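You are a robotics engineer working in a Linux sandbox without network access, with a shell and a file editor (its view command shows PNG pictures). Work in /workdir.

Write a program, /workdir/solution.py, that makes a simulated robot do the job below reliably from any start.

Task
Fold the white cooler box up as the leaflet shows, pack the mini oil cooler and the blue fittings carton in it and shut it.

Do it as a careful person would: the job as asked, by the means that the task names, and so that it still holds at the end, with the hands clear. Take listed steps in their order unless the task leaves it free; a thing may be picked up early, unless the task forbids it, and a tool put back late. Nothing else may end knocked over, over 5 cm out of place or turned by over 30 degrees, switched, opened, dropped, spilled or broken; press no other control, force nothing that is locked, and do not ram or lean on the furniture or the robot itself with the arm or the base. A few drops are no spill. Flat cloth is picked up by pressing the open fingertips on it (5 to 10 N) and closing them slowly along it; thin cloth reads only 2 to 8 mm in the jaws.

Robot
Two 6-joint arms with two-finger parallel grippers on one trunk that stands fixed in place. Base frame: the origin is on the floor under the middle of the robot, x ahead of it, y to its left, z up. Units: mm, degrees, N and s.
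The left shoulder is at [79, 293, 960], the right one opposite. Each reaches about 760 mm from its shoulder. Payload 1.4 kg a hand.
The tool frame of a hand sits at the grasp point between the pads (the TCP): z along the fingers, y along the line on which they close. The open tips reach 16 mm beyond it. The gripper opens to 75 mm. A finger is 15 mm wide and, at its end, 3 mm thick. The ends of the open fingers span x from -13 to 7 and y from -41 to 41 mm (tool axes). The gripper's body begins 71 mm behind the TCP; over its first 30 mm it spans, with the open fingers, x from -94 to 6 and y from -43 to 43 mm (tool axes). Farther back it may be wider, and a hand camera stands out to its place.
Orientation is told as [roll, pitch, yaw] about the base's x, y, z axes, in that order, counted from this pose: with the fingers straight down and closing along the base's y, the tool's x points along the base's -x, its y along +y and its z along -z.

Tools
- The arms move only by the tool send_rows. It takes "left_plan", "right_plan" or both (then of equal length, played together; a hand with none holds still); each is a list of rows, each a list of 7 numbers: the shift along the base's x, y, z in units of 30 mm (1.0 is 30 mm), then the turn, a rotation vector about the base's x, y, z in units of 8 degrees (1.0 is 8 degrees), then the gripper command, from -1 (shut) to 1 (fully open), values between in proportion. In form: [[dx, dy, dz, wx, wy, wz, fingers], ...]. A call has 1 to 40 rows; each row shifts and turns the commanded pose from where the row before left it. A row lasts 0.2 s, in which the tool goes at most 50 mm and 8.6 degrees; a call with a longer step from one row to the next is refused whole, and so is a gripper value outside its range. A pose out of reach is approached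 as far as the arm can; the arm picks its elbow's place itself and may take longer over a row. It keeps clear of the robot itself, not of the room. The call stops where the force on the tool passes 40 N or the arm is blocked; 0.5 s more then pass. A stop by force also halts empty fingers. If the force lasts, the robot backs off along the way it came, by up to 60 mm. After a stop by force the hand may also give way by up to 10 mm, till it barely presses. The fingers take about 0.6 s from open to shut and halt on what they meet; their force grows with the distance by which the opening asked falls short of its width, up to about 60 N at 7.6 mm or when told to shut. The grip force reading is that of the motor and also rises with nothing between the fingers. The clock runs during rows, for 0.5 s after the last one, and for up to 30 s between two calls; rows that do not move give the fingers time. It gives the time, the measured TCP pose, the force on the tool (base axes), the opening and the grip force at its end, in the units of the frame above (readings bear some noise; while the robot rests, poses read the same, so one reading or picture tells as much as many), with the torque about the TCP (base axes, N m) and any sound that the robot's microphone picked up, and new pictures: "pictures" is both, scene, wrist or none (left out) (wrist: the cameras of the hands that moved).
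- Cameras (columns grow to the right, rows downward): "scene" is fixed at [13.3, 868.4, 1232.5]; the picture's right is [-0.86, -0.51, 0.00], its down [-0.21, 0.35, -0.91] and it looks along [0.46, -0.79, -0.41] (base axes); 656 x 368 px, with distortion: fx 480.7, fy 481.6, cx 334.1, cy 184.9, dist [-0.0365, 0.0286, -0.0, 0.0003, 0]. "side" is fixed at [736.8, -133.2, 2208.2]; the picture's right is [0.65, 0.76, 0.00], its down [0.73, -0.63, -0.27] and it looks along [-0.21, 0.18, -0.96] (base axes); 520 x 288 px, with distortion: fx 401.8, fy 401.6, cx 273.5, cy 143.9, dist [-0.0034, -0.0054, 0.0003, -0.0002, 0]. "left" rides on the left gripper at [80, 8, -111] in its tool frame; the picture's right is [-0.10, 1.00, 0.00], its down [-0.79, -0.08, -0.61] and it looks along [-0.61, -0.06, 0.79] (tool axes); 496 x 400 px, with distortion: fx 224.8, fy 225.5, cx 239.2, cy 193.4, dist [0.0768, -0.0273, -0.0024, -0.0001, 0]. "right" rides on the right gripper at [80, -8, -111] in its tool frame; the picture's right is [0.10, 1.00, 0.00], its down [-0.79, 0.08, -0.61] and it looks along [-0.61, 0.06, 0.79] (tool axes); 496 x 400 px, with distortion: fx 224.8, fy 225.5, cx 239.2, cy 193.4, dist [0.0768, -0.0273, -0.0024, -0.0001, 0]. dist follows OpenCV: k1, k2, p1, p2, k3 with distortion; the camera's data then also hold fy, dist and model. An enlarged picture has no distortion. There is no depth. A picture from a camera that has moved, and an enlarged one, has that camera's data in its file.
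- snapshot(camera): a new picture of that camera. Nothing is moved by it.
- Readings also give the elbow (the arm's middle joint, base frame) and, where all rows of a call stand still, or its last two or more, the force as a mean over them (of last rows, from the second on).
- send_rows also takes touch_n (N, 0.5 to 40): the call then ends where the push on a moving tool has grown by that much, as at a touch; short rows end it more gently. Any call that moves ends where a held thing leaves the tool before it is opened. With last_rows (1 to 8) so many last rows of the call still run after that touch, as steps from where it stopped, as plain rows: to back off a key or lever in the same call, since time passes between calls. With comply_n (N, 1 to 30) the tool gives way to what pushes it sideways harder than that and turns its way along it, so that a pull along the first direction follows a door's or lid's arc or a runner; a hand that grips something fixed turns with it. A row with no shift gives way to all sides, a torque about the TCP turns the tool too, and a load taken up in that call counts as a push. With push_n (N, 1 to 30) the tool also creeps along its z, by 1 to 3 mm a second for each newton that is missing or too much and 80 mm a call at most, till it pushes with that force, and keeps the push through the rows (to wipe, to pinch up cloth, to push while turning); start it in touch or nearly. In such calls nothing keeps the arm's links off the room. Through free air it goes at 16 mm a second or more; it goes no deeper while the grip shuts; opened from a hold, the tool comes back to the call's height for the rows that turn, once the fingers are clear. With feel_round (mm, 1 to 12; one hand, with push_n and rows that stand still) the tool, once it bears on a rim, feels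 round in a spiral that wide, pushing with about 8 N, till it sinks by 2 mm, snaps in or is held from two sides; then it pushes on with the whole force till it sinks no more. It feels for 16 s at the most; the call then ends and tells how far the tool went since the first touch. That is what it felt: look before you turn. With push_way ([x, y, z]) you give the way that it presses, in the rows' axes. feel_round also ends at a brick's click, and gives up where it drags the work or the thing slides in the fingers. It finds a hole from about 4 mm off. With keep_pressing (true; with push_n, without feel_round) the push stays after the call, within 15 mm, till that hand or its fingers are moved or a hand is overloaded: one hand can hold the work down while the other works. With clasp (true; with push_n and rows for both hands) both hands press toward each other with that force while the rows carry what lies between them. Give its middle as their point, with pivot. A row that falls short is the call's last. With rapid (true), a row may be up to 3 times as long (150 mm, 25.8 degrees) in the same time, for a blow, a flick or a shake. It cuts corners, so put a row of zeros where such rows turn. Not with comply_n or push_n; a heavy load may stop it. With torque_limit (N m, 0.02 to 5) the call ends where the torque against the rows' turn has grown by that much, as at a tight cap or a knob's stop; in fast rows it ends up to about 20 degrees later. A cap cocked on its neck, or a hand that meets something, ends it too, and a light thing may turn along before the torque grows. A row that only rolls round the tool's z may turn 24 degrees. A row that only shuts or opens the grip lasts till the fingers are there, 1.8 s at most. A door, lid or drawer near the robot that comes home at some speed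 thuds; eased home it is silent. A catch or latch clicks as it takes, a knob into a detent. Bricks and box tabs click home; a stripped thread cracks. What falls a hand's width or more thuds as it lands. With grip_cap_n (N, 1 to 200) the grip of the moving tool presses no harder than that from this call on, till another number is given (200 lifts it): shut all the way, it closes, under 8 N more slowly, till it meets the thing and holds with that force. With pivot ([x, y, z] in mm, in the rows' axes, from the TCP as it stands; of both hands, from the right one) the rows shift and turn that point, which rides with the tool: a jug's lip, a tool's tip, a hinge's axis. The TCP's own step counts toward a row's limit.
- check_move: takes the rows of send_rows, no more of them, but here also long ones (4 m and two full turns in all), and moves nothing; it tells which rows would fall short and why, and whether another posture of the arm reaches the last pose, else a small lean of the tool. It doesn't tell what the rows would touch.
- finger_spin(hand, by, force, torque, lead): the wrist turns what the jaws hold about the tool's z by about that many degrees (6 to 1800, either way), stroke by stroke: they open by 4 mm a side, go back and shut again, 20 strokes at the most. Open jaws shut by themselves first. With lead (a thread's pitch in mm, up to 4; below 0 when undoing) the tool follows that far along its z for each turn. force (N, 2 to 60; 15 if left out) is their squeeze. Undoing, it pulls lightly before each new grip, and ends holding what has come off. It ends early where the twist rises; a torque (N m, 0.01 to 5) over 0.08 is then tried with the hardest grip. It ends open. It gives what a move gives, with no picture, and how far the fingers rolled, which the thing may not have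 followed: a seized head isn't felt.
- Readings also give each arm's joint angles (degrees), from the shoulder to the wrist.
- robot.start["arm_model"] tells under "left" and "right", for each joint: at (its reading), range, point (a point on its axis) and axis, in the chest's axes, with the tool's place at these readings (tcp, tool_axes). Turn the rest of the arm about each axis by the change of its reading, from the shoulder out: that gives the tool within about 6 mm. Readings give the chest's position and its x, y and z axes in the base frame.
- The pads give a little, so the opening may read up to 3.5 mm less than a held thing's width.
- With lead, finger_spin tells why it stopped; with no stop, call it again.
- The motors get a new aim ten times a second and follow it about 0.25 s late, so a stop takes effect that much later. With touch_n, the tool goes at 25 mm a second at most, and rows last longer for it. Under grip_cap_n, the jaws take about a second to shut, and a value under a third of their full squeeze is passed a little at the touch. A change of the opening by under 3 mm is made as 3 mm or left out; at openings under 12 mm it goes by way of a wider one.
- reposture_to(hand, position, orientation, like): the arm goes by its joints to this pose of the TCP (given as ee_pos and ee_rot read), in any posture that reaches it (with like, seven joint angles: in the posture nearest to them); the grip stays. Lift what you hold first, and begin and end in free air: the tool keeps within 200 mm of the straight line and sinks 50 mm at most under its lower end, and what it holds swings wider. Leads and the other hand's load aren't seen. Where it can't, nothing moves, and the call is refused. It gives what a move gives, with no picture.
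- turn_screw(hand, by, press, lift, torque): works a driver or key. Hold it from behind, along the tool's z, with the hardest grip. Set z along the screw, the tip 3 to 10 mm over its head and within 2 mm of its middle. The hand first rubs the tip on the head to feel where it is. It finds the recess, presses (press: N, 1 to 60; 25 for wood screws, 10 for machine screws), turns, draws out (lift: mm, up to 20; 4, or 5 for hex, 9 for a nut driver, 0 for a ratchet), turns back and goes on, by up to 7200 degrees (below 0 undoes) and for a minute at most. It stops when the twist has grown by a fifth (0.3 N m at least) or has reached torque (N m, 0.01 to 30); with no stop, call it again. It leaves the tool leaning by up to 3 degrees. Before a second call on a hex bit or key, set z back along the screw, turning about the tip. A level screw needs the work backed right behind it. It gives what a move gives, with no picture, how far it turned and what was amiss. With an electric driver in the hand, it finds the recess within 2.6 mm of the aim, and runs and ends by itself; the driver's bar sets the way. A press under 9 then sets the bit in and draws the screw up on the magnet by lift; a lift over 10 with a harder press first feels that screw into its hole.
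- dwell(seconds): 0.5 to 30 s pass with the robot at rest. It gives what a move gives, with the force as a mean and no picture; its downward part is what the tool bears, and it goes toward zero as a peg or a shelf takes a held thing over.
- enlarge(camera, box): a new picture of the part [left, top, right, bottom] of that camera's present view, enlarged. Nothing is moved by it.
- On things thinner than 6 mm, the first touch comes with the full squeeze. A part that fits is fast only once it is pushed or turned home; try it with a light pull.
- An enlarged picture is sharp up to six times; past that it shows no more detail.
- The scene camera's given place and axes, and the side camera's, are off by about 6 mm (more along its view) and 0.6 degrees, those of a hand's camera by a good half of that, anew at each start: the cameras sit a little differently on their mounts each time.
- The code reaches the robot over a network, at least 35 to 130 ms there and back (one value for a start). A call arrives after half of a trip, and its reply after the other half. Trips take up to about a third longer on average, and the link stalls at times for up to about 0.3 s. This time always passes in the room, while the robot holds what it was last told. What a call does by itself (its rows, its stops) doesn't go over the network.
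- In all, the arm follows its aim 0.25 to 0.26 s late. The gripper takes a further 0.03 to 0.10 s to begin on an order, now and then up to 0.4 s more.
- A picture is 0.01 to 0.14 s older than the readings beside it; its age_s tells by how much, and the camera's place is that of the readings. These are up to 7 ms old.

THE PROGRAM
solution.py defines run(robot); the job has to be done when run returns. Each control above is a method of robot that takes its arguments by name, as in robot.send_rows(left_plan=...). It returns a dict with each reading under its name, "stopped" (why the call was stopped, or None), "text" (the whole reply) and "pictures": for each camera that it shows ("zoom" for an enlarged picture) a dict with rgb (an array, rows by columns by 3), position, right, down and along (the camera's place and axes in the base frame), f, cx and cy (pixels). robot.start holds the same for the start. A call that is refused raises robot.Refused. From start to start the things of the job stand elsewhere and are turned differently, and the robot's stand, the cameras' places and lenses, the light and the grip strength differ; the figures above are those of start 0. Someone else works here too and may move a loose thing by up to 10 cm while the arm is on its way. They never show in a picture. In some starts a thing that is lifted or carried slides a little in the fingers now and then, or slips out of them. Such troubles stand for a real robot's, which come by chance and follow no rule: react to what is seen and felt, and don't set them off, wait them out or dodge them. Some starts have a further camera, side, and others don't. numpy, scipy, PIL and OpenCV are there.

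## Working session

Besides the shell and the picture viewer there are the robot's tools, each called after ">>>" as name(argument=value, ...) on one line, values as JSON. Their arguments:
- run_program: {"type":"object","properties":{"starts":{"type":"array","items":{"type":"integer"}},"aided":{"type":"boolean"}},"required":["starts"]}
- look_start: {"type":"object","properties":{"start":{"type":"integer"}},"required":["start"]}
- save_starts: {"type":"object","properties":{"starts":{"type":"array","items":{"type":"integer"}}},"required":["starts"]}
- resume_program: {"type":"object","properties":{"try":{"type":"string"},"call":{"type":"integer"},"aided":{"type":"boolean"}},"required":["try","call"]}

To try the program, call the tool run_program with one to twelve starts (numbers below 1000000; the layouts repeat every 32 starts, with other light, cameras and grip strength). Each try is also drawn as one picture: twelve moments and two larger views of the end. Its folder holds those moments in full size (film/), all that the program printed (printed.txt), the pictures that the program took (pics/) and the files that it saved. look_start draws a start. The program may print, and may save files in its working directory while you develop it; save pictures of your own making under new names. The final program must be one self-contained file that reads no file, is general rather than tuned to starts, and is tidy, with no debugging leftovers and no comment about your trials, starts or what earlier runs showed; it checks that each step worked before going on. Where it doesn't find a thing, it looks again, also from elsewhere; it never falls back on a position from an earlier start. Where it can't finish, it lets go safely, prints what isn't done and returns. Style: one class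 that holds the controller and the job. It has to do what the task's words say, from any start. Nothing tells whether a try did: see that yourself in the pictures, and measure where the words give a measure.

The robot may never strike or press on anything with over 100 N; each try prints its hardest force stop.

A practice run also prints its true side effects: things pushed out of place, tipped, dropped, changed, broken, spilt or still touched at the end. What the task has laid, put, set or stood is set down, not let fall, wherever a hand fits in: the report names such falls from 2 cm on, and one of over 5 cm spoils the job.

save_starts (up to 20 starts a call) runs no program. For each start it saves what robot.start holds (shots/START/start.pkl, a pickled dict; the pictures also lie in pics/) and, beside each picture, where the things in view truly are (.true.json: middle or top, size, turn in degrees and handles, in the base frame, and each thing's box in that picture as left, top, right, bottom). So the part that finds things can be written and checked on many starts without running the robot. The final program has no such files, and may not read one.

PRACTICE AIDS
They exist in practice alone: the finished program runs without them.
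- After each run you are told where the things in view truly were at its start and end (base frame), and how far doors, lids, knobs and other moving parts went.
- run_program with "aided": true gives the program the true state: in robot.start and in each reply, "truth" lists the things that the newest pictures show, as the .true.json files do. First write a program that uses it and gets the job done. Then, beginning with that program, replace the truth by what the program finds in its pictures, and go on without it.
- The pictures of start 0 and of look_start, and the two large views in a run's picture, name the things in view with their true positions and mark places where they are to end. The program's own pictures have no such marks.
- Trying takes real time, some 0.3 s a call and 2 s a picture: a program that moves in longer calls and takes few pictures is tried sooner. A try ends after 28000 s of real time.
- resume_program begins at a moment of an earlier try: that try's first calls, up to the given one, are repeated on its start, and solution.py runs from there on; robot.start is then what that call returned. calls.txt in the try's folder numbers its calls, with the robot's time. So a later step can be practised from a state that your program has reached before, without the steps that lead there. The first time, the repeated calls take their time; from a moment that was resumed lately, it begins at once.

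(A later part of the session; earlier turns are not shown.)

```bash
cd /workdir; cat dev/geo.py; cat dev/aid.py
```

```text
import numpy as np, cv2
from scipy.spatial.transform import Rotation as Rot
from scipy.optimize import least_squares
R0=np.diag([-1.,1.,-1.])
def rpy2R(rpy): return Rot.from_euler('xyz',rpy,degrees=True).as_matrix()@R0
def R2rpy(R): return Rot.from_matrix(R@R0.T).as_euler('xyz',degrees=True)
def rv(v): return cv2.Rodrigues(np.radians(np.asarray(v,float)))[0]
def logR(R): return np.degrees(Rot.from_matrix(R).as_rotvec())
def TF(R=None,p=(0,0,0)):
    T=np.eye(4); T[:3,3]=p
    if R is not None: T[:3,:3]=R
    return T
def inv(T): return TF(T[:3,:3].T,-T[:3,:3].T@T[:3,3])
def ap(T,P): return np.asarray(P,float)@T[:3,:3].T+T[:3,3]
def about(p,w):
    R=rv(w); p=np.asarray(p,float); return TF(R,p-R@p)
def twist(x): return TF(rv(x[3:6]),x[:3])
def untwist(T): return np.r_[T[:3,3],logR(T[:3,:3])]
def unit(v): v=np.asarray(v,float); return v/np.sqrt(v@v)
def camT(c): return TF(np.c_[c['right'],c['down'],c['along']],c['position'])
def project(c,Pc):
    z=np.maximum(Pc[...,2],1.); x=Pc[...,0]/z; y=Pc[...,1]/z
    if 'dist' in c:
        k1,k2,p1,p2,k3=c['dist']; r2=np.minimum(x*x+y*y,2.6); s=1+r2*(k1+r2*(k2+r2*k3))
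        x,y=x*s+2*p1*x*y+p2*(r2+2*x*x),y*s+p1*(r2+2*y*y)+2*p2*x*y
    return np.stack([c['cx']+c['f']*x,c['cy']+c.get('fy',c['f'])*y],-1)
# ---- arm
AX=np.array([[0,0,1],[0,1,0],[0,1,0],[0,1,0],[0,0,-1],[1,0,0]],float)
PT=np.array([[0,0,0],[20,0,0],[20,0,264],[265,0,324],[339,0,324],[339,0,324]],float)
QZ=np.array([0,0,90,0,90,0.])
LO=np.array([-148,-88,2,-88,2,-118.]);HI=np.array([173,118,175,88,178,118.])
TOOL0=TF(np.array([[0,0,1],[0,1,0],[-1,0,0.]]),(505.3,0,280))
SG={'left':np.array([-1,1,1,1,-1,-1.]),'right':np.ones(6)}
BASE={'left':np.array([60,300,960.]),'right':np.array([60,-300,960.])}
def cross(a,b): return np.array([a[1]*b[2]-a[2]*b[1],a[2]*b[0]-a[0]*b[2],a[0]*b[1]-a[1]*b[0]])
SCREW=np.array([np.block([[np.cross(np.eye(3),a),np.cross(p,a)[:,None]],[np.zeros(4)]]) for a,p in zip(AX,PT)]); SCREW2=SCREW@SCREW
def fk(h,q,links=False):
    a=np.radians((q-QZ)*SG[h])[:,None,None]; L=np.eye(4)+np.sin(a)*SCREW+(1-np.cos(a))*SCREW2; L[0,:3,3]+=BASE[h]
    for j in range(1,6): L[j]=L[j-1]@L[j]
    return (L[5]@TOOL0,L) if links else L[5]@TOOL0
def ik(h,T):
    R=T[:3,:3]; W=T[:3,3]-166.3*R[:,2]-44*R[:,0]-BASE[h]
    a=np.arctan2(W[1],W[0]); r=np.hypot(W[0],W[1])-20
    M=rv([0,0,-np.degrees(a)])@R@TOOL0[:3,:3].T
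    z=M[:,0]; b=np.arcsin(np.clip(-z[1],-1,1)); pit=np.arctan2(-z[2],z[0])
    if pit<-np.pi/2: pit+=2*np.pi
    N=(rv([0,np.degrees(pit),0])@rv([0,0,-np.degrees(b)])).T@M
    roll=np.arctan2(N[2,1],N[1,1])
    x=r-74*np.cos(pit); y=W[2]+74*np.sin(pit); d=np.hypot(x,y); l1,l2=264,np.hypot(245,60)
    c=(d*d-l1*l1-l2*l2)/(2*l1*l2)
    if abs(c)>1: return None
    e=np.arccos(c); j2=np.arctan2(x,y)-np.arctan2(l2*np.sin(e),l1+l2*np.cos(e)); j3=e-np.arctan2(245,60)
    return np.degrees([a,j2,j3,pit-j2-j3,b,roll])*SG[h]+QZ
def margin(h,T):
    q=ik(h,T)
    return -99 if q is None else min((q-LO).min(),(HI-q).min(),q[2]-20)
def joints(r,h): return np.delete(r[h+'_joint angles'],2)
def toolT(r,h): return TF(rpy2R(r[h+'_ee_rot']),r[h+'_ee_pos'])
# ---- blank outline (right half)
HALF=[(0,-166.6),(33,-166.6),(35.3,-169.6),(65.5,-169.6),(68,-166.6),(85.4,-166.6),(88.3,-123.6),(88.5,-116.8),(92.9,-116.8),None,
      (95,-127),(124.4,-127),(134.4,-107),(134.4,-68.6),(136.5,-68.6),(136.5,68.6),(134.4,68.6),(134.4,101),(124.3,120.4),(95,120.4),None,
      (87.4,123.3),(94.4,124.7),(100.2,128.3),(109,137.3),(116.3,148.7),(123.8,163.5),(123.8,228.2),(87.4,243),(87.4,250),(81.5,250),(70,286),(0,286),None,
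      (31.7,-68),(31.7,-62.7),(69,-62.7),(69,-68),(31.7,-68),None,(95,68.6),(95,120.4)][:-3]
def outline(step=4.):
    P=[];N=[]
    for sg in(1,-1):
        for a,b in zip(HALF,HALF[1:]):
            if a is None or b is None: continue
            a=np.array(a,float);b=np.array(b,float);L=np.linalg.norm(b-a)
            if L<5.5: continue
            n=max(1,int((L-3)/step)); t=(b-a)/L
            for s in (np.arange(n)+.5)/n*(L-3)+1.5:
                P.append([(a+t*s)[0]*sg,(a+t*s)[1],1.5]);N.append([t[1]*sg,-t[0],0])
    return np.array(P),np.array(N)
OP,ON=outline()
def find_edges(img,uv,n,reach):
    s=np.arange(-reach-2,reach+2.01,.5)
    X=uv[:,None,:]+n[:,None,:]*s[None,:,None]
    v=cv2.remap(img,X[...,0].astype('f4'),X[...,1].astype('f4'),cv2.INTER_LINEAR,borderMode=cv2.BORDER_REPLICATE)
    g=(v[:,:-4]-v[:,4:])
    sc=g*np.exp(-.5*(s[2:-2]/(1.5*reach))**2)
    k=np.clip(sc.argmax(1),1,g.shape[1]-2); i=np.arange(len(k))
    a,b,c=g[i,k-1],g[i,k],g[i,k+1]
    off=s[2:-2][k]+.5*np.clip(.5*(a-c)/np.minimum(a-2*b+c,-1e-6),-1,1)
    return off,b,v[i,k],v[i,k+4]
def fit_flat(c,Tcb,reaches=(25,14,8,4,2.5,2.5),mask=None):
    """pose of blank in the camera frame"""
    img=cv2.GaussianBlur(c['rgb'][...,2].astype('f4'),(0,0),.7); h,w=img.shape
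    white=np.percentile(img,85)
    for reach in reaches:
        Pc=ap(Tcb,OP); uv=project(c,Pc); tg=np.cross([0,0,1.],ON)
        t=project(c,ap(Tcb,OP+tg*.5))-uv; t/=np.linalg.norm(t,axis=1)[:,None]+1e-9
        n=np.c_[t[:,1],-t[:,0]]; n*=np.sign(((project(c,ap(Tcb,OP+ON*.5))-uv)*n).sum(1))[:,None]
        ok=(Pc[:,2]>30)&(uv[:,0]>3)&(uv[:,0]<w-4)&(uv[:,1]>3)&(uv[:,1]<h-4)&(np.hypot(Pc[:,0],Pc[:,1])<1.6*Pc[:,2])
        off,g,vi,vo=find_edges(img,uv,n,reach)
        tgt=uv+n*off[:,None]
        if mask is not None:
            q=np.clip(tgt.round().astype(int),0,[w-1,h-1]); ok&=~mask[q[:,1],q[:,0]]
        vis=ok.sum()
        ok&=(g>.13*white)&(vi>.55*white)
        if ok.sum()<15: return Tcb,0,9,None
        cen=OP[ok].mean(0); C=TF(None,cen)
        f=lambda x: ((project(c,ap(Tcb@C@twist(x)@inv(C),OP[ok]))-tgt[ok])*n[ok]).sum(1)
        r=least_squares(f,np.zeros(6),loss='cauchy',f_scale=max(.3,reach/6),max_nfev=15)
        Tcb=Tcb@C@twist(r.x)@inv(C)
    good=abs(r.fun)<.7
    return Tcb,int(good.sum()),float(np.median(abs(r.fun))),(OP[ok][good],tgt[ok][good],n[ok][good])
def finger_mask(c,width,Tct,grow=3):
    h,w=c['rgb'].shape[:2]; m=np.zeros((h,w),'u1')
    for sg in(1,-1):
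        for part in ([(x,y,z) for x,y,z in [(6.5,0,16),(-5,0,16),(6.5,3,16),(-5,3,16),(6.5,0,-10),(6.5,7,-10),(-30,0,-10),(-30,5,-10)]],
                     [(6.5,0,-10),(6.5,7,-10),(-30,0,-10),(-30,5,-10),(6.5,0,-62),(6.5,23,-62),(6.5,23,-48),(-94,0,-62),(-94,10,-62)]):
            P=np.array(part,float);P[:,1]=sg*(P[:,1]+width/2)
            cv2.fillConvexPoly(m,cv2.convexHull(project(c,ap(Tct,P)).round().astype('i4')),1)
    P=np.array([(x,y,z) for x in(6,-94) for y in(-45,45) for z in(-60,-100)],float)
    cv2.fillConvexPoly(m,cv2.convexHull(project(c,ap(Tct,P)).round().astype('i4')),1)
    return cv2.dilate(m,np.ones((2*grow+1,)*2,'u1'))>0
def boxT(x,y,yaw,z=741.5): return TF(rv([0,0,yaw]),(x,y,z))
def truth_box(tr):
    T={t['name'].replace('white cooler box','').strip():t for t in tr}
    return T
def rays(c,uv):
    uv=np.asarray(uv,float); x=(uv[...,0]-c['cx'])/c['f']; y=(uv[...,1]-c['cy'])/c.get('fy',c['f'])
    if 'dist' in c:
        K=np.array([[c['f'],0,c['cx']],[0,c.get('fy',c['f']),c['cy']],[0,0,1]])
        xy=cv2.undistortPoints(uv.reshape(-1,1,2),K,np.array(c['dist'],float)).reshape(uv.shape); x,y=xy[...,0],xy[...,1]
    return np.stack([x,y,np.ones_like(x)],-1)
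def tip_ray(z,Tct,sg):
    """camera ray to the apex of a finger in an enlarged picture"""
    g=cv2.GaussianBlur(z['rgb'][...,0].astype('f4'),(0,0),1.)
    a=project(z,ap(Tct,[6.5,0,16])); b=project(z,ap(Tct,[6.5,0,6])); d=unit(a-b)
    dark=np.percentile(g,4); bright=np.percentile(g,70)
    m=(g<dark+.42*(bright-dark)).astype('u1')
    m=cv2.morphologyEx(m,cv2.MORPH_OPEN,np.ones((9,9),'u1'))
    n,lab,st,_=cv2.connectedComponentsWithStats(m)
    k=1+np.argmax([(lab[-5]==i).sum() for i in range(1,n)])
    yy,xx=np.nonzero(lab==k); P=np.c_[xx,yy]; t=P@d; top=np.sort(t)[-4]
    side=np.array([-d[1],d[0]]); band=P[(t>top-9)&(t<top-3)]@side
    uv=d*top+side*band.mean()
    return rays(z,uv),uv,np.ptp(band)
def jac(h,q,point=(0,0,0)):
    T,L=fk(h,q,True); axes=np.einsum('jab,jb->aj',L[:,:3,:3],AX)*SG[h]
    return np.vstack([cross(axes,ap(T,point)[:,None]-np.einsum('jab,jb->aj',L[:,:3,:3],PT)-L[:,:3,3].T)/1000,axes])
def grav(h,q):
    T,L=fk(h,q,True); tau=np.zeros(6)
    for i,p,m in [(1,[20,0,130],1.4),(2,[140,0,324],1.0),(3,[320,0,340],.45),(4,[370,0,324],.4),(5,[410,0,324],.6)]:
        P=ap(L[i],p)
        for j in range(i+1):
            a=L[j][:3,:3]@AX[j]*SG[h][j]; d=P-ap(L[j],PT[j]); tau[j]+=-9.81*m*(d[1]*a[0]-d[0]*a[1])/1000
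    return tau
"""dev subclass: truth instead of perception, offline arm model, logging"""
import pickle,copy
from job import *
import ctl
np.set_printoptions(precision=1,suppress=True,linewidth=200)
class Aid(Job):
    def __init__(s,robot,tag='10'):
        M=pickle.load(open('/workdir/dev/model.pkl','rb')); s.model={h:M[tag,h] for h in H}; s.tang={}; s.log=[('start',{},robot.start,{})]
        super().__init__(robot); s.see(robot.start); s.look(); s.edge=245
    def see(s,r):
        o=type('o',(),{})(); o.ang=s.tang; ctl.Ctl.see(o,r)
        if hasattr(o,'Bt'): s.Bt,s.tb=o.Bt,o.tb
        if 'truth' in r: s.T=o.T
    def look(s,*h): s.B=s.Bt; s.ang={n:s.tang.get(n,0) for n in HINGE}
    def true(s,h,T=None):
        X=s.model[h]; q=joints(s.last,h) if T is None else ik(h,T)
        return T if q is None else twist(X[3])@fk(h,q+X[0]+X[1]*grav(h,q))
    def raw(s,h,T):
        X=s.model[h]; q=ik(h,inv(twist(X[3]))@T)
        return T if q is None else fk(h,q-X[0]-X[1]*grav(h,q))
    def call(s,name,**kw):
        r=super().call(name,**kw); s.see(r)
        for k,v in r.items():
            if 'sound' in k or 'heard' in k: print('   SOUND',k,v)
        s.log.append((name,kw,r,copy.deepcopy({k:getattr(s,k) for k in('cmd','bias','sgn','key','holder','B','tang')}))); return r
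    def resume(s,run,n):
        s.log=pickle.load(open('/workdir/runs/%s/log.pkl'%run,'rb'))[:n+1]; t=s.tang; s.__dict__.update(copy.deepcopy(s.log[n][3])); s.tang.update(t); s.look()
    def save(s): pickle.dump(s.log,open('log.pkl','wb'))
    def note(s,*a): print('  ',*a)
    def show(s,tag,*hs):
        o='%d t%.0f %s'%(len(s.log)-1,s.last['time'],tag)
        for h in hs: o+=' %s%s F%s w%.0f'%(h[0],s.tip(h),(-s.B[:3,:3].T@np.array(s.last[h+'_wrist_force'])).round(),s.last[h+'_width'])
        was=getattr(s,'shown',{}); s.shown=dict(s.tang)
        o+=' '+' '.join('%s%.0f'%(k,v) for k,v in s.tang.items() if abs(v-was.get(k,0))>.9)+' B%d,%d,%d,%d,%d'%(*s.tb[0],s.tb[1],s.tb[2])
        print(' '.join(o.replace('.0,',',').replace('. ',' ').replace('.]',']').split()))
```

```bash
cd /workdir; cat dev/job.py
```

```text
import itertools
from functools import partial,lru_cache
from geo import *
H=('left','right'); OTHER={'left':'right','right':'left'}; UP=np.array([0,0,1.]); Z3=np.zeros(3); TIP=np.array([0,0,16.])
KJ=np.array([80,80,80,10,10,10.]); FR=np.array([.25,.85,.55,.55,.5,.4]); TABLE=740.
HINGE={'RS':(None,(91.5,0),(1,0)),'LS':(None,(-91.5,0),(-1,0)),
 'RF':('RS',(115,-68.2),(0,-1)),'RB':('RS',(115,68.2),(0,1)),'LF':('LS',(-115,-68.2),(0,-1)),'LB':('LS',(-115,68.2),(0,1)),
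 'FW':(None,(0,-71.6),(0,-1)),'WT':('FW',(0,-116.7),(0,-1)),'IW':('WT',(0,-123.5),(0,-1)),
 'BW':(None,(0,71.5),(0,1)),'LID':('BW',(0,116.5),(0,1)),'RW':('LID',(87.1,195),(1,0)),'LW':('LID',(-87.1,195),(-1,0)),'TK':('LID',(0,249.7),(0,1))}
def mirror(P): return [(-x,y) for x,y in P[::-1]]
def both(P): return P+mirror(P)
SHAPE={None:both([(91.5,-71.6),(91.5,71.5)]),'RS':[(91.5,-68.6),(136.5,-68.6),(136.5,68.6),(91.5,68.6)],
 'RF':[(95,-127),(124.4,-127),(134.4,-107),(134.4,-68.2),(95,-68.2)],'RB':[(95,68.2),(134.4,68.2),(134.4,101),(124.3,120.4),(95,120.4)],
 'FW':both([(92.9,-116.7),(92.9,-71.6)]),'WT':both([(88.4,-123.5),(88.4,-116.7)]),'IW':both([(85.4,-166.6),(88.3,-123.5)]),
 'BW':both([(92.9,71.5),(92.9,116.5)]),'LID':both([(87.2,116.5),(87.2,249.7)]),'TK':both([(81.5,249.7),(70,286)]),
 'RW':[(87.1,123.3),(94.4,124.7),(100.2,128.3),(109,137.3),(116.3,148.7),(123.8,163.5),(123.8,228.2),(87.1,243)]}
for k in('S','F','B','W'): SHAPE['L'+k]=mirror(SHAPE['R'+k])
def panel(n,ang):
    if n is None: return np.eye(4)
    par,p,u=HINGE[n]; return panel(par,ang)@about((*p,0),cross((*u,0),UP)*ang.get(n,0))
def rim(P,step):
    P=np.array(P,float); return np.vstack([np.linspace(a,b,int(np.linalg.norm(b-a)/step)+1,endpoint=False) for a,b in zip(P,np.roll(P,-1,0))])
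RIM={n:np.pad(rim(P,12),((0,0),(0,1))) for n,P in SHAPE.items()}
def cloud(ang,names=SHAPE): return np.vstack([ap(panel(n,ang),RIM[n]) for n in names])
def cs(a): return np.cos(np.radians(a)),np.sin(np.radians(a))
def lerp(A,B,s): return TF(rv(logR(B[:3,:3]@A[:3,:3].T)*s)@A[:3,:3],A[:3,3]*(1-s)+B[:3,3]*s)
def frame(z,x):
    z=unit(z); x=unit(x-z*(z@x)); return np.array([x,cross(z,x),z]).T
def pose(p,R,off=TIP): return TF(R,np.asarray(p,float)-R@off)
def dist(A,B): return np.sqrt(np.maximum((A*A).sum(1)[:,None]+(B*B).sum(1)-2*A@B.T,0))
def corner(R,d):
    C=np.array([(x,y,15.5) for x in(5.5,-4) for y in(2.5,-2.5)]); k=C@R.T@d; wt=np.exp((k-k.max())/.7); return wt@C/wt.sum()
def leaning(h,p,lean,roll=0,swing=0):
    """tool axes at p, the fingers leaning away from the shoulder"""
    d=rv(UP*swing)@unit((p-BASE[h])*(1,1,0)); c,sn=cs(lean)
    return frame(d*sn-UP*c,-d)@rv([0,0,roll])
def leading(R,n,depth):
    """the tip, set forward to the plane in which the shut fingers, so deep behind an edge, meet a face that they push along n"""
    C=np.array([(x,y*(3+.16*d),16-d) for d in(0,depth) for x in(6.5,-5-d) for y in(1,-1)]); m=R.T@n
    return TIP+m*((C-TIP)@m).max()
FINGER=np.array([(0,2,5,9),(-10,5,-18,16),(-22,10,-45,23)]); PALM=np.array([(x,y,z,27) for x,u,z in((-15,22,-85),(-70,22,-85),(-44,40,-105)) for y in(u,-u)]+[(-44,0,-135,38),(82,0,-113,24),(35,0,-118,14)])
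LINKS=np.array([(339,0,324,43),(339,0,380,40),(300,0,385,40),(265,0,324,50),(210,0,324,46),(150,0,324,41),(90,0,320,41.)]); LINK_OF=[4,3,3,3,2,2,2]
def spheres(h,q,w):
    T,L=fk(h,q,True); F=FINGER+(0,w/2,0,0); S=np.vstack([F,F*(1,-1,1,1),PALM,LINKS]); n=len(LINKS); L=L[LINK_OF]
    S[:-n,:3]=ap(T,S[:-n,:3]); S[-n:,:3]=np.einsum('jab,jb->ja',L[:,:3,:3],LINKS[:,:3])+L[:,:3,3]
    return S
def gap(A,B): return (dist(A[:,:3],B[:,:3])-A[:,None,3]-B[:,3]).min()
def off_platform(S): return (np.hypot(np.maximum(S[:,0]-160,0),np.maximum(S[:,2]-845,0))-S[:,3]).min()
@lru_cache
def skin(w):
    E=np.vstack([np.linspace(a,b,7) for a,b in(((6.5,3,16),(6.5,21,-50)),((-5,3,16),(-75,10,-55)),((0,3,16),(-35,18,-55)))])+(0,w/2,0)
    E=np.vstack([E,[(x,y,z) for x in(6,-27,-60,-94) for y,z in((15,-71),(45,-71),(67,-95))],[(104,8,-115),(82,20,-95),(-44,50,-160),(6,0,-160),(-94,0,-160)]])
    return np.vstack([E,E*(1,-1,1)])
def loaded(h,q,off,F,M=Z3): return q+np.degrees(jac(h,q,off).T@np.r_[F,M]/KJ)
def bearable(h,k,press):
    """the downward force, up to press, that the soft joints give within their travel"""
    q=ik(h,k.T)
    if q is None: return 0
    give=np.linalg.norm(fk(h,loaded(h,q,k.off,-20*UP))[:3,3]-k.T[:3,3])/20
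    return min(press,112/give,13000/np.linalg.norm((k.T[:3,3]-BASE[h])[:2]))
def slack(q): return min((q-LO).min(),(HI-q).min(),q[2]-18)
def above(h,T,dz):
    p=ap(T,TIP)+UP*dz; ax=unit(cross(p-BASE[h],UP))
    for a in range(0,60,3):
        A=pose(p,rv(ax*a)@T[:3,:3]); q=ik(h,A)
        if q is not None and q[2]>34 and q[3]>-84: return A
    return TF(None,UP*dz)@T
PARK={h:pose((370,sg*320,900),R0) for h,sg in(('left',1),('right',-1))}
class Trouble(Exception): pass
class Key:
    """A wanted tool pose, with the force that its point `off` is to exert, the opening and the least number of rows."""
    def __init__(s,T,F=Z3,w=0,off=TIP,rows=1,M=Z3,shut=False): s.T,s.F,s.w,s.off,s.rows,s.M,s.shut=T,np.array(F,float),w,np.array(off,float),rows,np.array(M,float),shut
    M=Z3; shut=False
    def but(s,**kw): return Key(**{**s.__dict__,'rows':1,**kw})
def between(a,b,t): return Key(lerp(a.T,b.T,t),a.F+(b.F-a.F)*t,a.w+(b.w-a.w)*t,a.off+(b.off-a.off)*t,1,a.M+(b.M-a.M)*t,b.shut)
def touch_down(k): return [k.but(T=TF(None,UP*14)@k.T,F=Z3,M=Z3),k.but(F=-1.5*UP,M=Z3,rows=4),k.but(rows=3)]
def room(h,keys):
    """spheres that the arm takes up at these keys, or None if one is out of reach"""
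    S=[]
    Q=[ik(h,k.T) for k in keys]
    if any(q is None or slack(q)<4 or q[2]<30 for q in Q): return None
    for k,q in zip(keys,Q):
        S.append(spheres(h,q,k.w))
        if k.F.any():
            q=loaded(h,q,k.off,k.F)
            if slack(q)<1.5: return None
            S.append(spheres(h,q,k.w))
    S=np.vstack(S); return S if off_platform(S)>3 else None
class Job:
    def __init__(s,robot):
        s.robot=robot; s.last=dict(robot.start)
        s.cmd={h:toolT(s.last,h) for h in H}; s.bias={h:np.zeros(6) for h in H}; s.sgn={h:np.zeros(6) for h in H}
        s.key={h:Key(s.true(h),w=s.last[h+'_width']) for h in H}; s.holder=None
    def call(s,name,**kw):
        r=getattr(s.robot,name)(**kw); s.last.update(r); return r
    def P(s,p): return ap(s.B,p)
    def V(s,v): return s.B[:3,:3]@np.asarray(v,float)
    def tip(s,h): return ap(inv(s.B)@s.true(h),s.key[h].off)
    # ---- motion
    def command(s,h,k):
        q=ik(h,s.raw(h,k.T)); q0=ik(h,s.raw(h,s.key[h].T))
        if q is None: raise Trouble('a pose is out of reach')
        if q0 is not None: s.sgn[h]=np.clip(s.sgn[h]+(q-q0)/.15,-1,1)
        s.key[h]=k; load=loaded(h,q,k.off,k.F,k.M)-q
        load*=min(1,108/(np.linalg.norm(fk(h,q+load)[:3,3]-fk(h,q)[:3,3])+1))
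        return fk(h,np.clip(q+load+FR*s.sgn[h]*max(0,1-np.linalg.norm(k.F)/14)+s.bias[h],LO+.4,HI-.4))
    def anchor(s,*hands):
        for h in hands:
            s.cmd[h]=toolT(s.last,h); s.key[h]=Key(s.true(h),w=s.last[h+'_width']); s.bias[h]=np.zeros(6)
            if s.holder==h: s.holder=None
    def recover(s):
        """lets go, draws the fingers back along themselves and lifts both hands"""
        for h in H:
            k=s.key[h]
            if ap(k.T,TIP)[2]>TABLE+70: continue
            k=k.but(F=Z3,M=Z3,shut=False,w=0 if h==s.holder else min(75,s.last[h+'_width']+14),rows=3); s.holder=None if s.holder==h else s.holder
            s.play({h:s.rows(h,[k,k.but(T=TF(None,UP*8)@k.T@TF(None,(0,0,-25)),rows=3)])},grip_cap_n=200)
        s.rise(*H)
    def play(s,plans,**kw):
        """plans: hand -> one key per row"""
        n=max(map(len,plans.values())); rows={h:[] for h in plans}
        for i in range(n):
            C={h:s.command(h,K[min(i,len(K)-1)]) for h,K in plans.items()}
            D={h:np.r_[(C[h][:3,3]-s.cmd[h][:3,3])/30,logR(C[h][:3,:3]@s.cmd[h][:3,:3].T)/8] for h in C}
            m=max(1,int(np.ceil(max(max(np.linalg.norm(d[:3])/1.64,np.linalg.norm(d[3:])/1.06) for d in D.values()))))
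            for h in C: rows[h]+=[[*map(float,D[h]/m),-1. if s.key[h].shut else float(np.clip(s.key[h].w/37.5-1,-1,1))]]*m; s.cmd[h]=C[h]
        for i in range(0,len(rows[h]),40):
            r=s.call('send_rows',**{h+'_plan':R[i:i+40] for h,R in rows.items()},**kw)
            short=[k+str(v) for k,v in r.items() if 'out of reach' in k]
            if r['stopped'] or short: s.anchor(*plans); raise Trouble(r['stopped'] or short[0])
    def rows(s,h,keys,step=30.):
        a=s.key[h]; out=[]
        for b in keys:
            n=max(b.rows,int(np.ceil(max(np.linalg.norm(b.T[:3,3]-a.T[:3,3])/step,np.linalg.norm(logR(b.T[:3,:3]@a.T[:3,:3].T))/7))))
            out+=[between(a,b,(i+1)/n) for i in range(n)]; a=b
        return out
    def move(s,h,*keys,**kw):
        """the other hand, if it holds the box down, bears half of the sideways load"""
        plans={h:s.rows(h,keys)}
        if s.holder==OTHER[h]:
            k=s.key[s.holder]; plans[s.holder]=[k.but(F=np.r_[-.45*a.F[:2],k.F[2]]) for a in plans[h]]
        s.play(plans,**kw)
    def exerted(s,h):
        k=s.key[h]; J=jac(h,joints(s.last,h),k.off)[:3]
        return k.F+np.linalg.solve(J/KJ@J.T*1000,ap(k.T,k.off)-ap(s.true(h),k.off))
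    def settle(s,h,tol=1.5,tries=2):
        for i in range(tries):
            k=s.key[h]
            if np.linalg.norm(ap(k.T,k.off)-ap(s.true(h),k.off))<tol: break
            s.bias[h]=s.bias[h]+.8*(ik(h,s.raw(h,k.T))-joints(s.last,h)); s.play({h:[k]})
    def rise(s,*hands,z=75):
        plans={}
        for h in hands:
            k=s.key[h]; dz=TABLE+z-ap(k.T,TIP)[2]
            keys=([k.but(F=Z3,M=Z3,rows=2)] if k.F.any() else [])+([k.but(T=above(h,k.T,dz),F=Z3,M=Z3)] if dz>3 else [])
            if keys: plans[h]=s.rows(h,keys)
            if s.holder==h: s.holder=None
        if plans: s.play(plans)
    def sweep(s,start,goal):
        Q={h:(ik(h,start[h].T),ik(h,goal.get(h,start[h]).T)) for h in H}; n=1
        while True:
            J={h:np.linspace(a,b,n+1) for h,(a,b) in Q.items()}; P={h:[fk(h,q) for q in J[h]] for h in goal}
            if all(np.linalg.norm(a[:3,3]-b[:3,3])<46 and np.linalg.norm(logR(a[:3,:3]@b[:3,:3].T))<8 for p in P.values() for a,b in zip(p,p[1:])): break
            n+=1+n//8
        plans={}
        for h in goal:
            z=np.array([ap(T,TIP)[2] for T in P[h]]); lift=np.maximum(0,np.linspace(z[0],z[-1],n+1)-z)
            plans[h]=[goal[h].but(T=TF(None,UP*d)@T) for T,d in zip(P[h][1:],lift[1:])]
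        S=[[spheres(h,J[h][i],max(start[h].w,goal.get(h,start[h]).w)) for h in H] for i in range(1,n+1)]
        return plans,min(min(gap(a,b),off_platform(a)+10,off_platform(b)+10) for a,b in S)
    def goto(s,goal):
        """through free air, by way of the parking places where the hands would meet"""
        park={h:goal[h].but(T=PARK[h]) for h in goal}; best=None
        routes=[[goal]]+[[{h:park[h]},{OTHER[h]:goal[OTHER[h]]},{h:goal[h]}] for h in goal if len(goal)>1]+[[park,goal]]
        for route in routes:
            at=dict(s.key); legs=[]; clear=999
            for leg in route:
                plans,c=s.sweep(at,leg); legs.append(plans); clear=min(clear,c); at.update(leg)
            if best is None or clear>best[0]+3: best=(clear,legs)
            if clear>6: break
        for h in goal: s.bias[h]=s.bias[h]*0
        for plans in best[1]: s.play(plans)
    # ---- choosing postures
    def holds(s,h,spots,press,obstacles):
        out=[]; E=skin(0)
        for i,p in enumerate(spots):
            p=s.P(np.r_[p,1.5]); d=p-BASE[h]; az=np.degrees(np.arctan2(d[1],d[0]))
            for lean,daz,roll in itertools.product((8,20,32,44,54),(0,-30,30,-60,60),(0,-45,45,-90,90)):
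                d=np.r_[cs(az+daz),0]; R=frame(d*cs(lean)[1]-UP*cs(lean)[0],-d)@rv([0,0,roll]); off=corner(R,-UP)
                k=Key(pose(p,R,off),Z3,0,off); W=ap(k.T,E)
                if (W[:,2]-TABLE+.3*(E[:,2]-16)).min()<-4 or(len(obstacles) and dist(W,obstacles).min()<14): continue
                f=bearable(h,k,press); k.F=-f*UP; S=room(h,[k])
                if S is not None: out.append((i*1.5+lean*.1+abs(daz)*.05+abs(roll)*.02+(press-f)*1.2,k,S))
        return sorted(out,key=lambda c:c[0])
    def team(s,options,spots,press,sweeps=()):
        """options: (cost, hand, function giving keys). Puts the holder down and the worker over its first key."""
        C=np.vstack([cloud(s.ang),*sweeps]); obstacles=s.P(C[C[:,2]>8]); holds={}; best=None; seen=0
        for cost,h,make in sorted(options,key=lambda c:c[0]):
            if best and cost>best[0]-2: break
            keys=make(); S=room(h,keys)
            if S is None: continue
            o=OTHER[h]
            if o not in holds:
                holds[o]=s.holds(o,spots,press,obstacles); k=s.key[o]
                if s.holder==o and min(np.linalg.norm(s.tip(o)[:2]-p) for p in spots)<20 and(not len(obstacles) or dist(ap(k.T,skin(0)),obstacles).min()>12):
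                    holds[o].insert(0,(-4,k,room(o,[k])))
            for c2,k,S2 in holds[o]:
                if best and cost+c2>best[0]: break
                g=gap(S,S2); c=cost+c2+max(0,50-g)*.5
                if g>0 and(best is None or c<best[0]): best=(c,h,keys,k,g,make)
        if best is None: raise Trouble('no posture for both hands')
        c,h,keys,k,g,make=best; o=OTHER[h]; s.note('team %s cost %.0f gap %.0f'%(h,c,g),'holder',ap(inv(s.B)@k.T,k.off),s.B[:3,:3].T@k.T[:3,2]*10,k.F[2].round())
        hover=keys[0].but(T=above(h,keys[0].T,max(0,TABLE+70-ap(keys[0].T,TIP)[2])))
        if k is s.key[o]:
            s.rise(h); s.goto({h:hover}); s.play({o:[k.but(F=-bearable(o,k,press)*UP)]})
        else:
            s.rise(*H); s.goto({h:hover,o:k.but(T=above(o,k.T,70),F=Z3)})
            s.play({o:s.rows(o,touch_down(k))}); s.holder=o
        return h,make
    def slide(s,goal,press=14):
        B0=s.B; mid=TF(None,(0,55,0)); Bs=[lerp(B0@mid,goal@mid,t)@inv(mid) for t in np.linspace(0,1,5)]; best=None
        spots=[(sg*x,y) for sg in(1,-1) for x,y in((115,0),(115,-95),(115,92),(105,195),(50,-145),(45,267),(55,94))]
        def keys(h,p):
            P=[ap(B,(*p,1.5)) for B in Bs]; out=[]
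            if min(q[0] for q in P)<s.edge+15: return
            for lean in(12,24,36,48):
                out=[]
                for i,q in enumerate(P):
                    d=unit((q-BASE[h])*(1,1,0)); R=frame(d*cs(lean)[1]-UP*cs(lean)[0],-d)@rv([0,0,45 if h=='right' else -45]); off=corner(R,-UP)
                    v=P[min(i+1,4)]-P[max(i-1,0)]; out.append(Key(pose(q,R,off),press*(.5*v/(np.linalg.norm(v)+3)-UP),0,off,3))
                S=room(h,out)
                if S is not None: return lean,out,S.reshape(5,-1,4)
        K={h:{p:k for p in spots if(k:=keys(h,p))} for h in H}
        for(a,A),(b,B) in itertools.product(K['left'].items(),K['right'].items()):
            d=np.linalg.norm(np.subtract(a,b)); g=min(gap(x,y) for x,y in zip(A[2],B[2])); c=A[0]+B[0]-min(d,300)*.3+max(0,30-g)
            if d>180 and g>0 and(best is None or c<best[0]): best=(c,{'left':A[1],'right':B[1]},a,b)
        if best is None: raise Trouble('no way to slide the blank')
        K=best[1]; s.note('slide',best[0],best[2:]); s.rise(*H); s.goto({h:K[h][0].but(T=above(h,K[h][0].T,60),F=Z3) for h in H})
        s.play({h:s.rows(h,touch_down(K[h][0].but(F=-press*UP))) for h in H})
        n=int(max(np.linalg.norm(K[h][4].T[:3,3]-K[h][0].T[:3,3]) for h in H)/45)+1
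        s.play({h:s.rows(h,[K[h][0].but(rows=2)]+[k.but(rows=n) for k in K[h][1:]],99) for h in H})
        for i in range(3):
            0 and s.note([(K[h][4].T[:3,3]-s.true(h)[:3,3]).round() for h in H],[s.exerted(h).round() for h in H])
            if max(np.linalg.norm(ap(K[h][4].T,TIP)-ap(s.true(h),TIP)) for h in H)<6: break
            s.play({h:s.rows(h,[K[h][4].but(F=np.r_[np.clip(s.exerted(h)[:2],-.7*press,.7*press),-press],rows=4)]) for h in H})
        s.play({h:s.rows(h,[s.key[h].but(T=s.true(h),F=-press*UP,rows=2)],99) for h in H})
        s.B=goal; s.rise(*H); s.look(*H); s.show('slid')

    def hinge(s,name,a=0):
        """a point on the hinge, the way out along its panel and the way along the hinge"""
        par,p,u=HINGE[name]; u=s.V((*u,0.)); e=cross(u,UP)
        return s.P((*p,0))+e*a,u,e
    def obstacles(s,skip=()):
        C=cloud(s.ang,[n for n in SHAPE if n not in skip]); return s.P(C[C[:,2]>8])
    def clear(s,keys,obstacles,least=9):
        for k in keys:
            E=skin(k.w); W=ap(k.T,E)
            if (W[:,2]-TABLE+.12*(E[:,2]-16)).min()<-3.5 or(len(obstacles) and dist(W,obstacles).min()<least): return False
        return True
    def solo(s,options,skip=()):
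        """options: (cost, hand, function giving keys); the cheapest one that has room"""
        best=None; obstacles=s.obstacles(skip)
        for cost,h,make in sorted(options,key=lambda c:c[0]):
            if best and cost>=best[0]: break
            keys=make()
            if s.clear(keys,obstacles) and room(h,keys) is not None:
                cost+=max(0,20-min(slack(ik(h,k.T)) for k in keys))*.5
                if best is None or cost<best[0]: best=(cost,h,make)
        return best
    def approach(s,h,k):
        s.rise(*H); o=OTHER[h]
        s.goto({h:k.but(T=above(h,k.T,max(0,TABLE+75-ap(k.T,TIP)[2])),F=Z3,M=Z3),o:Key(PARK[o],w=s.key[o].w)})
    def nips(s,name,L,g,along,press,tops=(50,42,34)):
        def make(a,b,sg,top):
            p,u,e=s.hinge(name,a*sg)
            def key(phi,w,press=0,side=0,outer=0,up=0,**kw):
                c,sn=cs(phi); R=frame(u*sn-UP*c+e*np.tan(np.radians(b)),sg*e)
                off=np.array([corner(R,-UP)[0],-np.sign(R[:,1]@u)*(w/2+1.5+np.clip(phi/5,-1.5,1.5)),16])
                return Key(pose(p-u*g+UP*(up+1.5),R,off),-press*UP-side*u,w,off,M=-e*outer*w/1000,**kw)
            w=L+g+7; f=press*.22
            return [key(-3,w,up=12),key(-3,w,1.5,rows=4),key(-3,w,press,0,6,rows=3),key(-3,w-9,press,f,4,shut=True,rows=6),
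                    key(top/2,w-9,press,f,-4,shut=True),key(top,w-9,press,f,-4,shut=True),key(top,w+5,press,rows=2),key(top-15,w+8,rows=2),key(0,w+8,up=35)]
        return [(abs(a)*.05+abs(b)*.4+(50-top)*.4,h,partial(make,a,b,sg,top)) for h in H for a in along for b in(0,7,-7) for sg in(1,-1) for top in tops]
    def turns(s,name,L,start,over,along):
        """a flap is gripped by its faces and bent over; past 140 degrees it is pressed on with a slack grip"""
        depth=L*.75-13.7; rest=.64*over-7; far=min(over,142)
        def make(a,b,sg,skew):
            p,u,e=s.hinge(name,a)
            def key(th,w,r=L-depth,out=0,press=0,hand=None,**kw):
                c,sn=cs(th); d=u*c+UP*sn; n=UP*c-u*sn; z=rv(e*((hand or th)-th))@d
                R=frame(-z+e*np.tan(np.radians(b)),sg*e); off=corner(R,-z)*(1,0,1)
                return Key(pose(p+d*r+n*out,R,off),-press*UP,w,off,**kw)
            th=max(start+skew,40); c,sn=cs(th-start); w=22; grip=dict(shut=True,press=3); ready=dict(r=L*c-depth,out=w/2-L*sn-4.5)
            return [key(th,w,ready['r']+depth+6,ready['out']),key(th,w,**ready,rows=4),key(th,3,rows=5,shut=True),*[key(t,3,**grip) for t in np.linspace(th,far-4,3)[1:]],
                    key(min(over,154),3,shut=True,press=26 if over>140 else 3,hand=far,rows=5),key(far-8,3,**grip,rows=3),key(rest,3,**grip),key(rest,20,rows=2),key(rest,20,L+12)]
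        return [(abs(a)*.05+abs(b)*.2+skew*.2,h,partial(make,a,b,sg,skew)) for h in H for a in along for b in(0,12,-12,25,-25,35,-35) for sg in(1,-1) for skew in(15,28)]
    def nip(s,name,L,g=6,along=(0,),press=22,squeeze=13,skip=(),tops=(50,42,34)):
        best=s.solo(s.nips(name,L,g,along,press,tops),[name,*skip])
        if best is None: raise Trouble('no posture to lift '+name)
        _,h,make=best; s.note('nip',name,h,make.args); K=make(); s.approach(h,K[0]); s.move(h,K[0]); s.settle(h)
        s.move(h,*K[1:3]); s.move(h,*K[3:6],grip_cap_n=squeeze); s.show('top',h); s.move(h,*K[6:],grip_cap_n=200); s.look(h); s.show('nipped',h)
    def turn(s,name,L,over,along=(0,),dwell=6):
        best=s.solo(s.turns(name,L,s.ang[name],over,along),[name]+[n for n in HINGE if HINGE[n][0]==name])
        if best is None: raise Trouble('no posture to turn '+name)
        _,h,make=best; s.note('turn',name,h,make.args); K=make(); s.approach(h,K[0]); s.move(h,K[0]); s.settle(h)
        s.move(h,K[1]); s.move(h,*K[2:5],grip_cap_n=50); s.move(h,K[5],grip_cap_n=50 if over<150 else 14); s.show('over',h); s.call('dwell',seconds=dwell)
        s.move(h,*K[6:],grip_cap_n=40); s.look(h); s.show('turned',h)
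    def ears(s,name,full=152):
        side,(x,y),(_,out)=HINGE[name]; way=np.sign(x); start,up=s.ang[name],s.ang[side]
        def make(b,sg,gain,over):
            def key(th,w,at=None,upright=88,depth=15,**kw):
                T=lambda th:s.B@panel(name,{side:upright,name:th}); R=T(th)[:3,:3]@frame((-way,np.tan(np.radians(b))*out,0),(0,sg*out,0))
                return Key(pose(ap(T(th if at is None else at),(way*(134.4-depth),y+out*(31+4*(sg>0)),0)),R),Z3,w,**kw)
            first=start+gain; rest=.57*over-2; back=max(rest,first)
            return [key(first,30,start,up,-14),key(first,30,start,up,rows=3),key(first,3,rows=5,shut=True),*[key(t,3,shut=True) for t in np.linspace(first,over,6)[1:]],
                    *[key(t,3,upright=up,shut=True) for t in np.linspace(over,back,3)[1:]],key(back,20,rest,up,rows=2),key(back,20,rest,up,-16)]
        return [((full-over)*.1+25*(over<full)+abs(b)*.2+gain*.15,h,partial(make,b,sg,gain,over)) for h in H for b in(0,12,-12,24,-24) for sg in(1,-1) for gain in(0,28)
                for over in(full,120,95,70) if over>start*1.75+40 or over==full]
    def ear(s,name):
        spots=[(0,0),(50,0),(-50,0),(0,185),(0,-94),(50,185),(-50,185),(0,94),(0,265)]
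        h,make=s.team(s.ears(name),spots,12,[cloud({**s.ang,name:b},[name]) for b in(45,90,150)])
        K=make(); s.move(h,K[0]); s.settle(h); s.move(h,K[1]); s.move(h,*K[2:8],grip_cap_n=30); s.call('dwell',seconds=4)
        s.move(h,*K[8:],grip_cap_n=200); s.look(h); s.show('turned',h)
    def rolls(s):
        def make(a,b,sg):
            _,u,e=s.hinge('FW')
            def key(p,n,lam,w,F,**kw):
                c,sn=cs(lam); R=frame(-u*sn-UP*c+e*np.tan(np.radians(b)),sg*e); y=-np.sign(R[:,1]@u)
                return Key(pose(p,R,off:=(corner(R,-UP)[0],y*(w/2+1.5+np.clip(4*y*R[:,1]@n,-1.5,1.5)),16)),F,w,off,**kw)
            def face(th,top,inner,r):
                T=s.B@panel('IW',{'FW':th,'WT':top,'IW':inner}); return ap(T,(a,-123.5-r,-1.5)),T[:3,2]
            def push(th,top,inner,r,f,lam=38,out=None,hold=0):
                p,n=face(th,top,inner,r); w=0 if out is None else((s.P((a,-73.1-out,0))-p)@u)/cs(lam)[0]
                return key(p,n,lam,w,n*f-u*hold,rows=2)
            low=lambda y,z,**kw:key(s.P((a,y,z)),-u,38,0,Z3,**kw)
            astride=lambda y,z,lam,f:key(s.P((a,y,z)),u,lam,y+75,-f*UP-2*u,rows=4)
            return [low(-176,6),low(-159,6,rows=4),push(8,7,29,33,2),push(28,12,38,30,2.5),push(58,12,38,27,2.5),push(88,11,36,25,3),
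                    push(91,11,55,25,5,25,9),push(91,11,79,26,6,15,7,1.5),astride(-43,40,10,11),astride(-47,24,4,10),astride(-47,22,0,4).but(shut=True,rows=6)]
        return [(abs(a)*.05+abs(b)*.15,h,partial(make,a,b,sg)) for h in H for a in(0,20,-20) for b in(0,12,-12,25,-25) for sg in(1,-1)]
    def roll(s):
        spots=[(0,30),(40,30),(-40,30),(0,10)]
        h,make=s.team(s.rolls(),spots,22,[cloud({**s.ang,'FW':90,'WT':b},['FW','IW']) for b in(0,45,90)])
        K=make(); s.note(make.args); s.move(h,K[0]); s.settle(h)
        for k in K[1:]:
            s.move(h,k)
            if K.index(k) in(4,5,6,7): s.settle(h,4,1)
            s.show('%s'%ap(inv(s.B)@k.T,k.off)[1:].round(),h)
        s.move(h,K[-1].but(shut=True,rows=5),grip_cap_n=30); s.show('shut',h)
    def carries(s,goal):
        mid=TF(None,(0,55,0)); Bs=[lerp(s.B@mid,goal@mid,t)@inv(mid) for t in np.linspace(0,1,5)]
        def make(side,a,b,sg):
            way=HINGE[side][2][0]; T=panel(side,s.ang); R=T[:3,:3]@frame((-way,np.tan(np.radians(b)),0),(0,sg,0))
            key=lambda B,w,depth=18,**kw:Key(B@pose(ap(T,(way*(136.5-depth),a,0)),R),w=w,**kw)
            return [key(Bs[0],26,-14),key(Bs[0],26,rows=3),key(Bs[0],3,rows=5,shut=True),*[key(B,3,F=-1.5*UP,shut=True,rows=2) for B in Bs[1:]],key(goal,22,rows=2),key(goal,22,-14)]
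        return [(abs(b)*.1+abs(a-20)*.05,h,partial(make,side,a,b,sg)) for h in H for side in('RS','LS') for a in(20,-25,0) for b in(0,15,-15,30,-30) for sg in(1,-1)]
    def carry(s,goal):
        best=s.solo(s.carries(goal),list(HINGE))
        if best is None: raise Trouble('no posture to move the box')
        _,h,make=best; s.note('carry',h,make.args); K=make(); s.approach(h,K[0]); s.move(h,K[0]); s.settle(h)
        s.move(h,K[1]); s.move(h,*K[2:7],grip_cap_n=30); s.settle(h,3,1); s.move(h,*K[7:],grip_cap_n=200); s.B=goal; s.look(h); s.show('carried',h)
```

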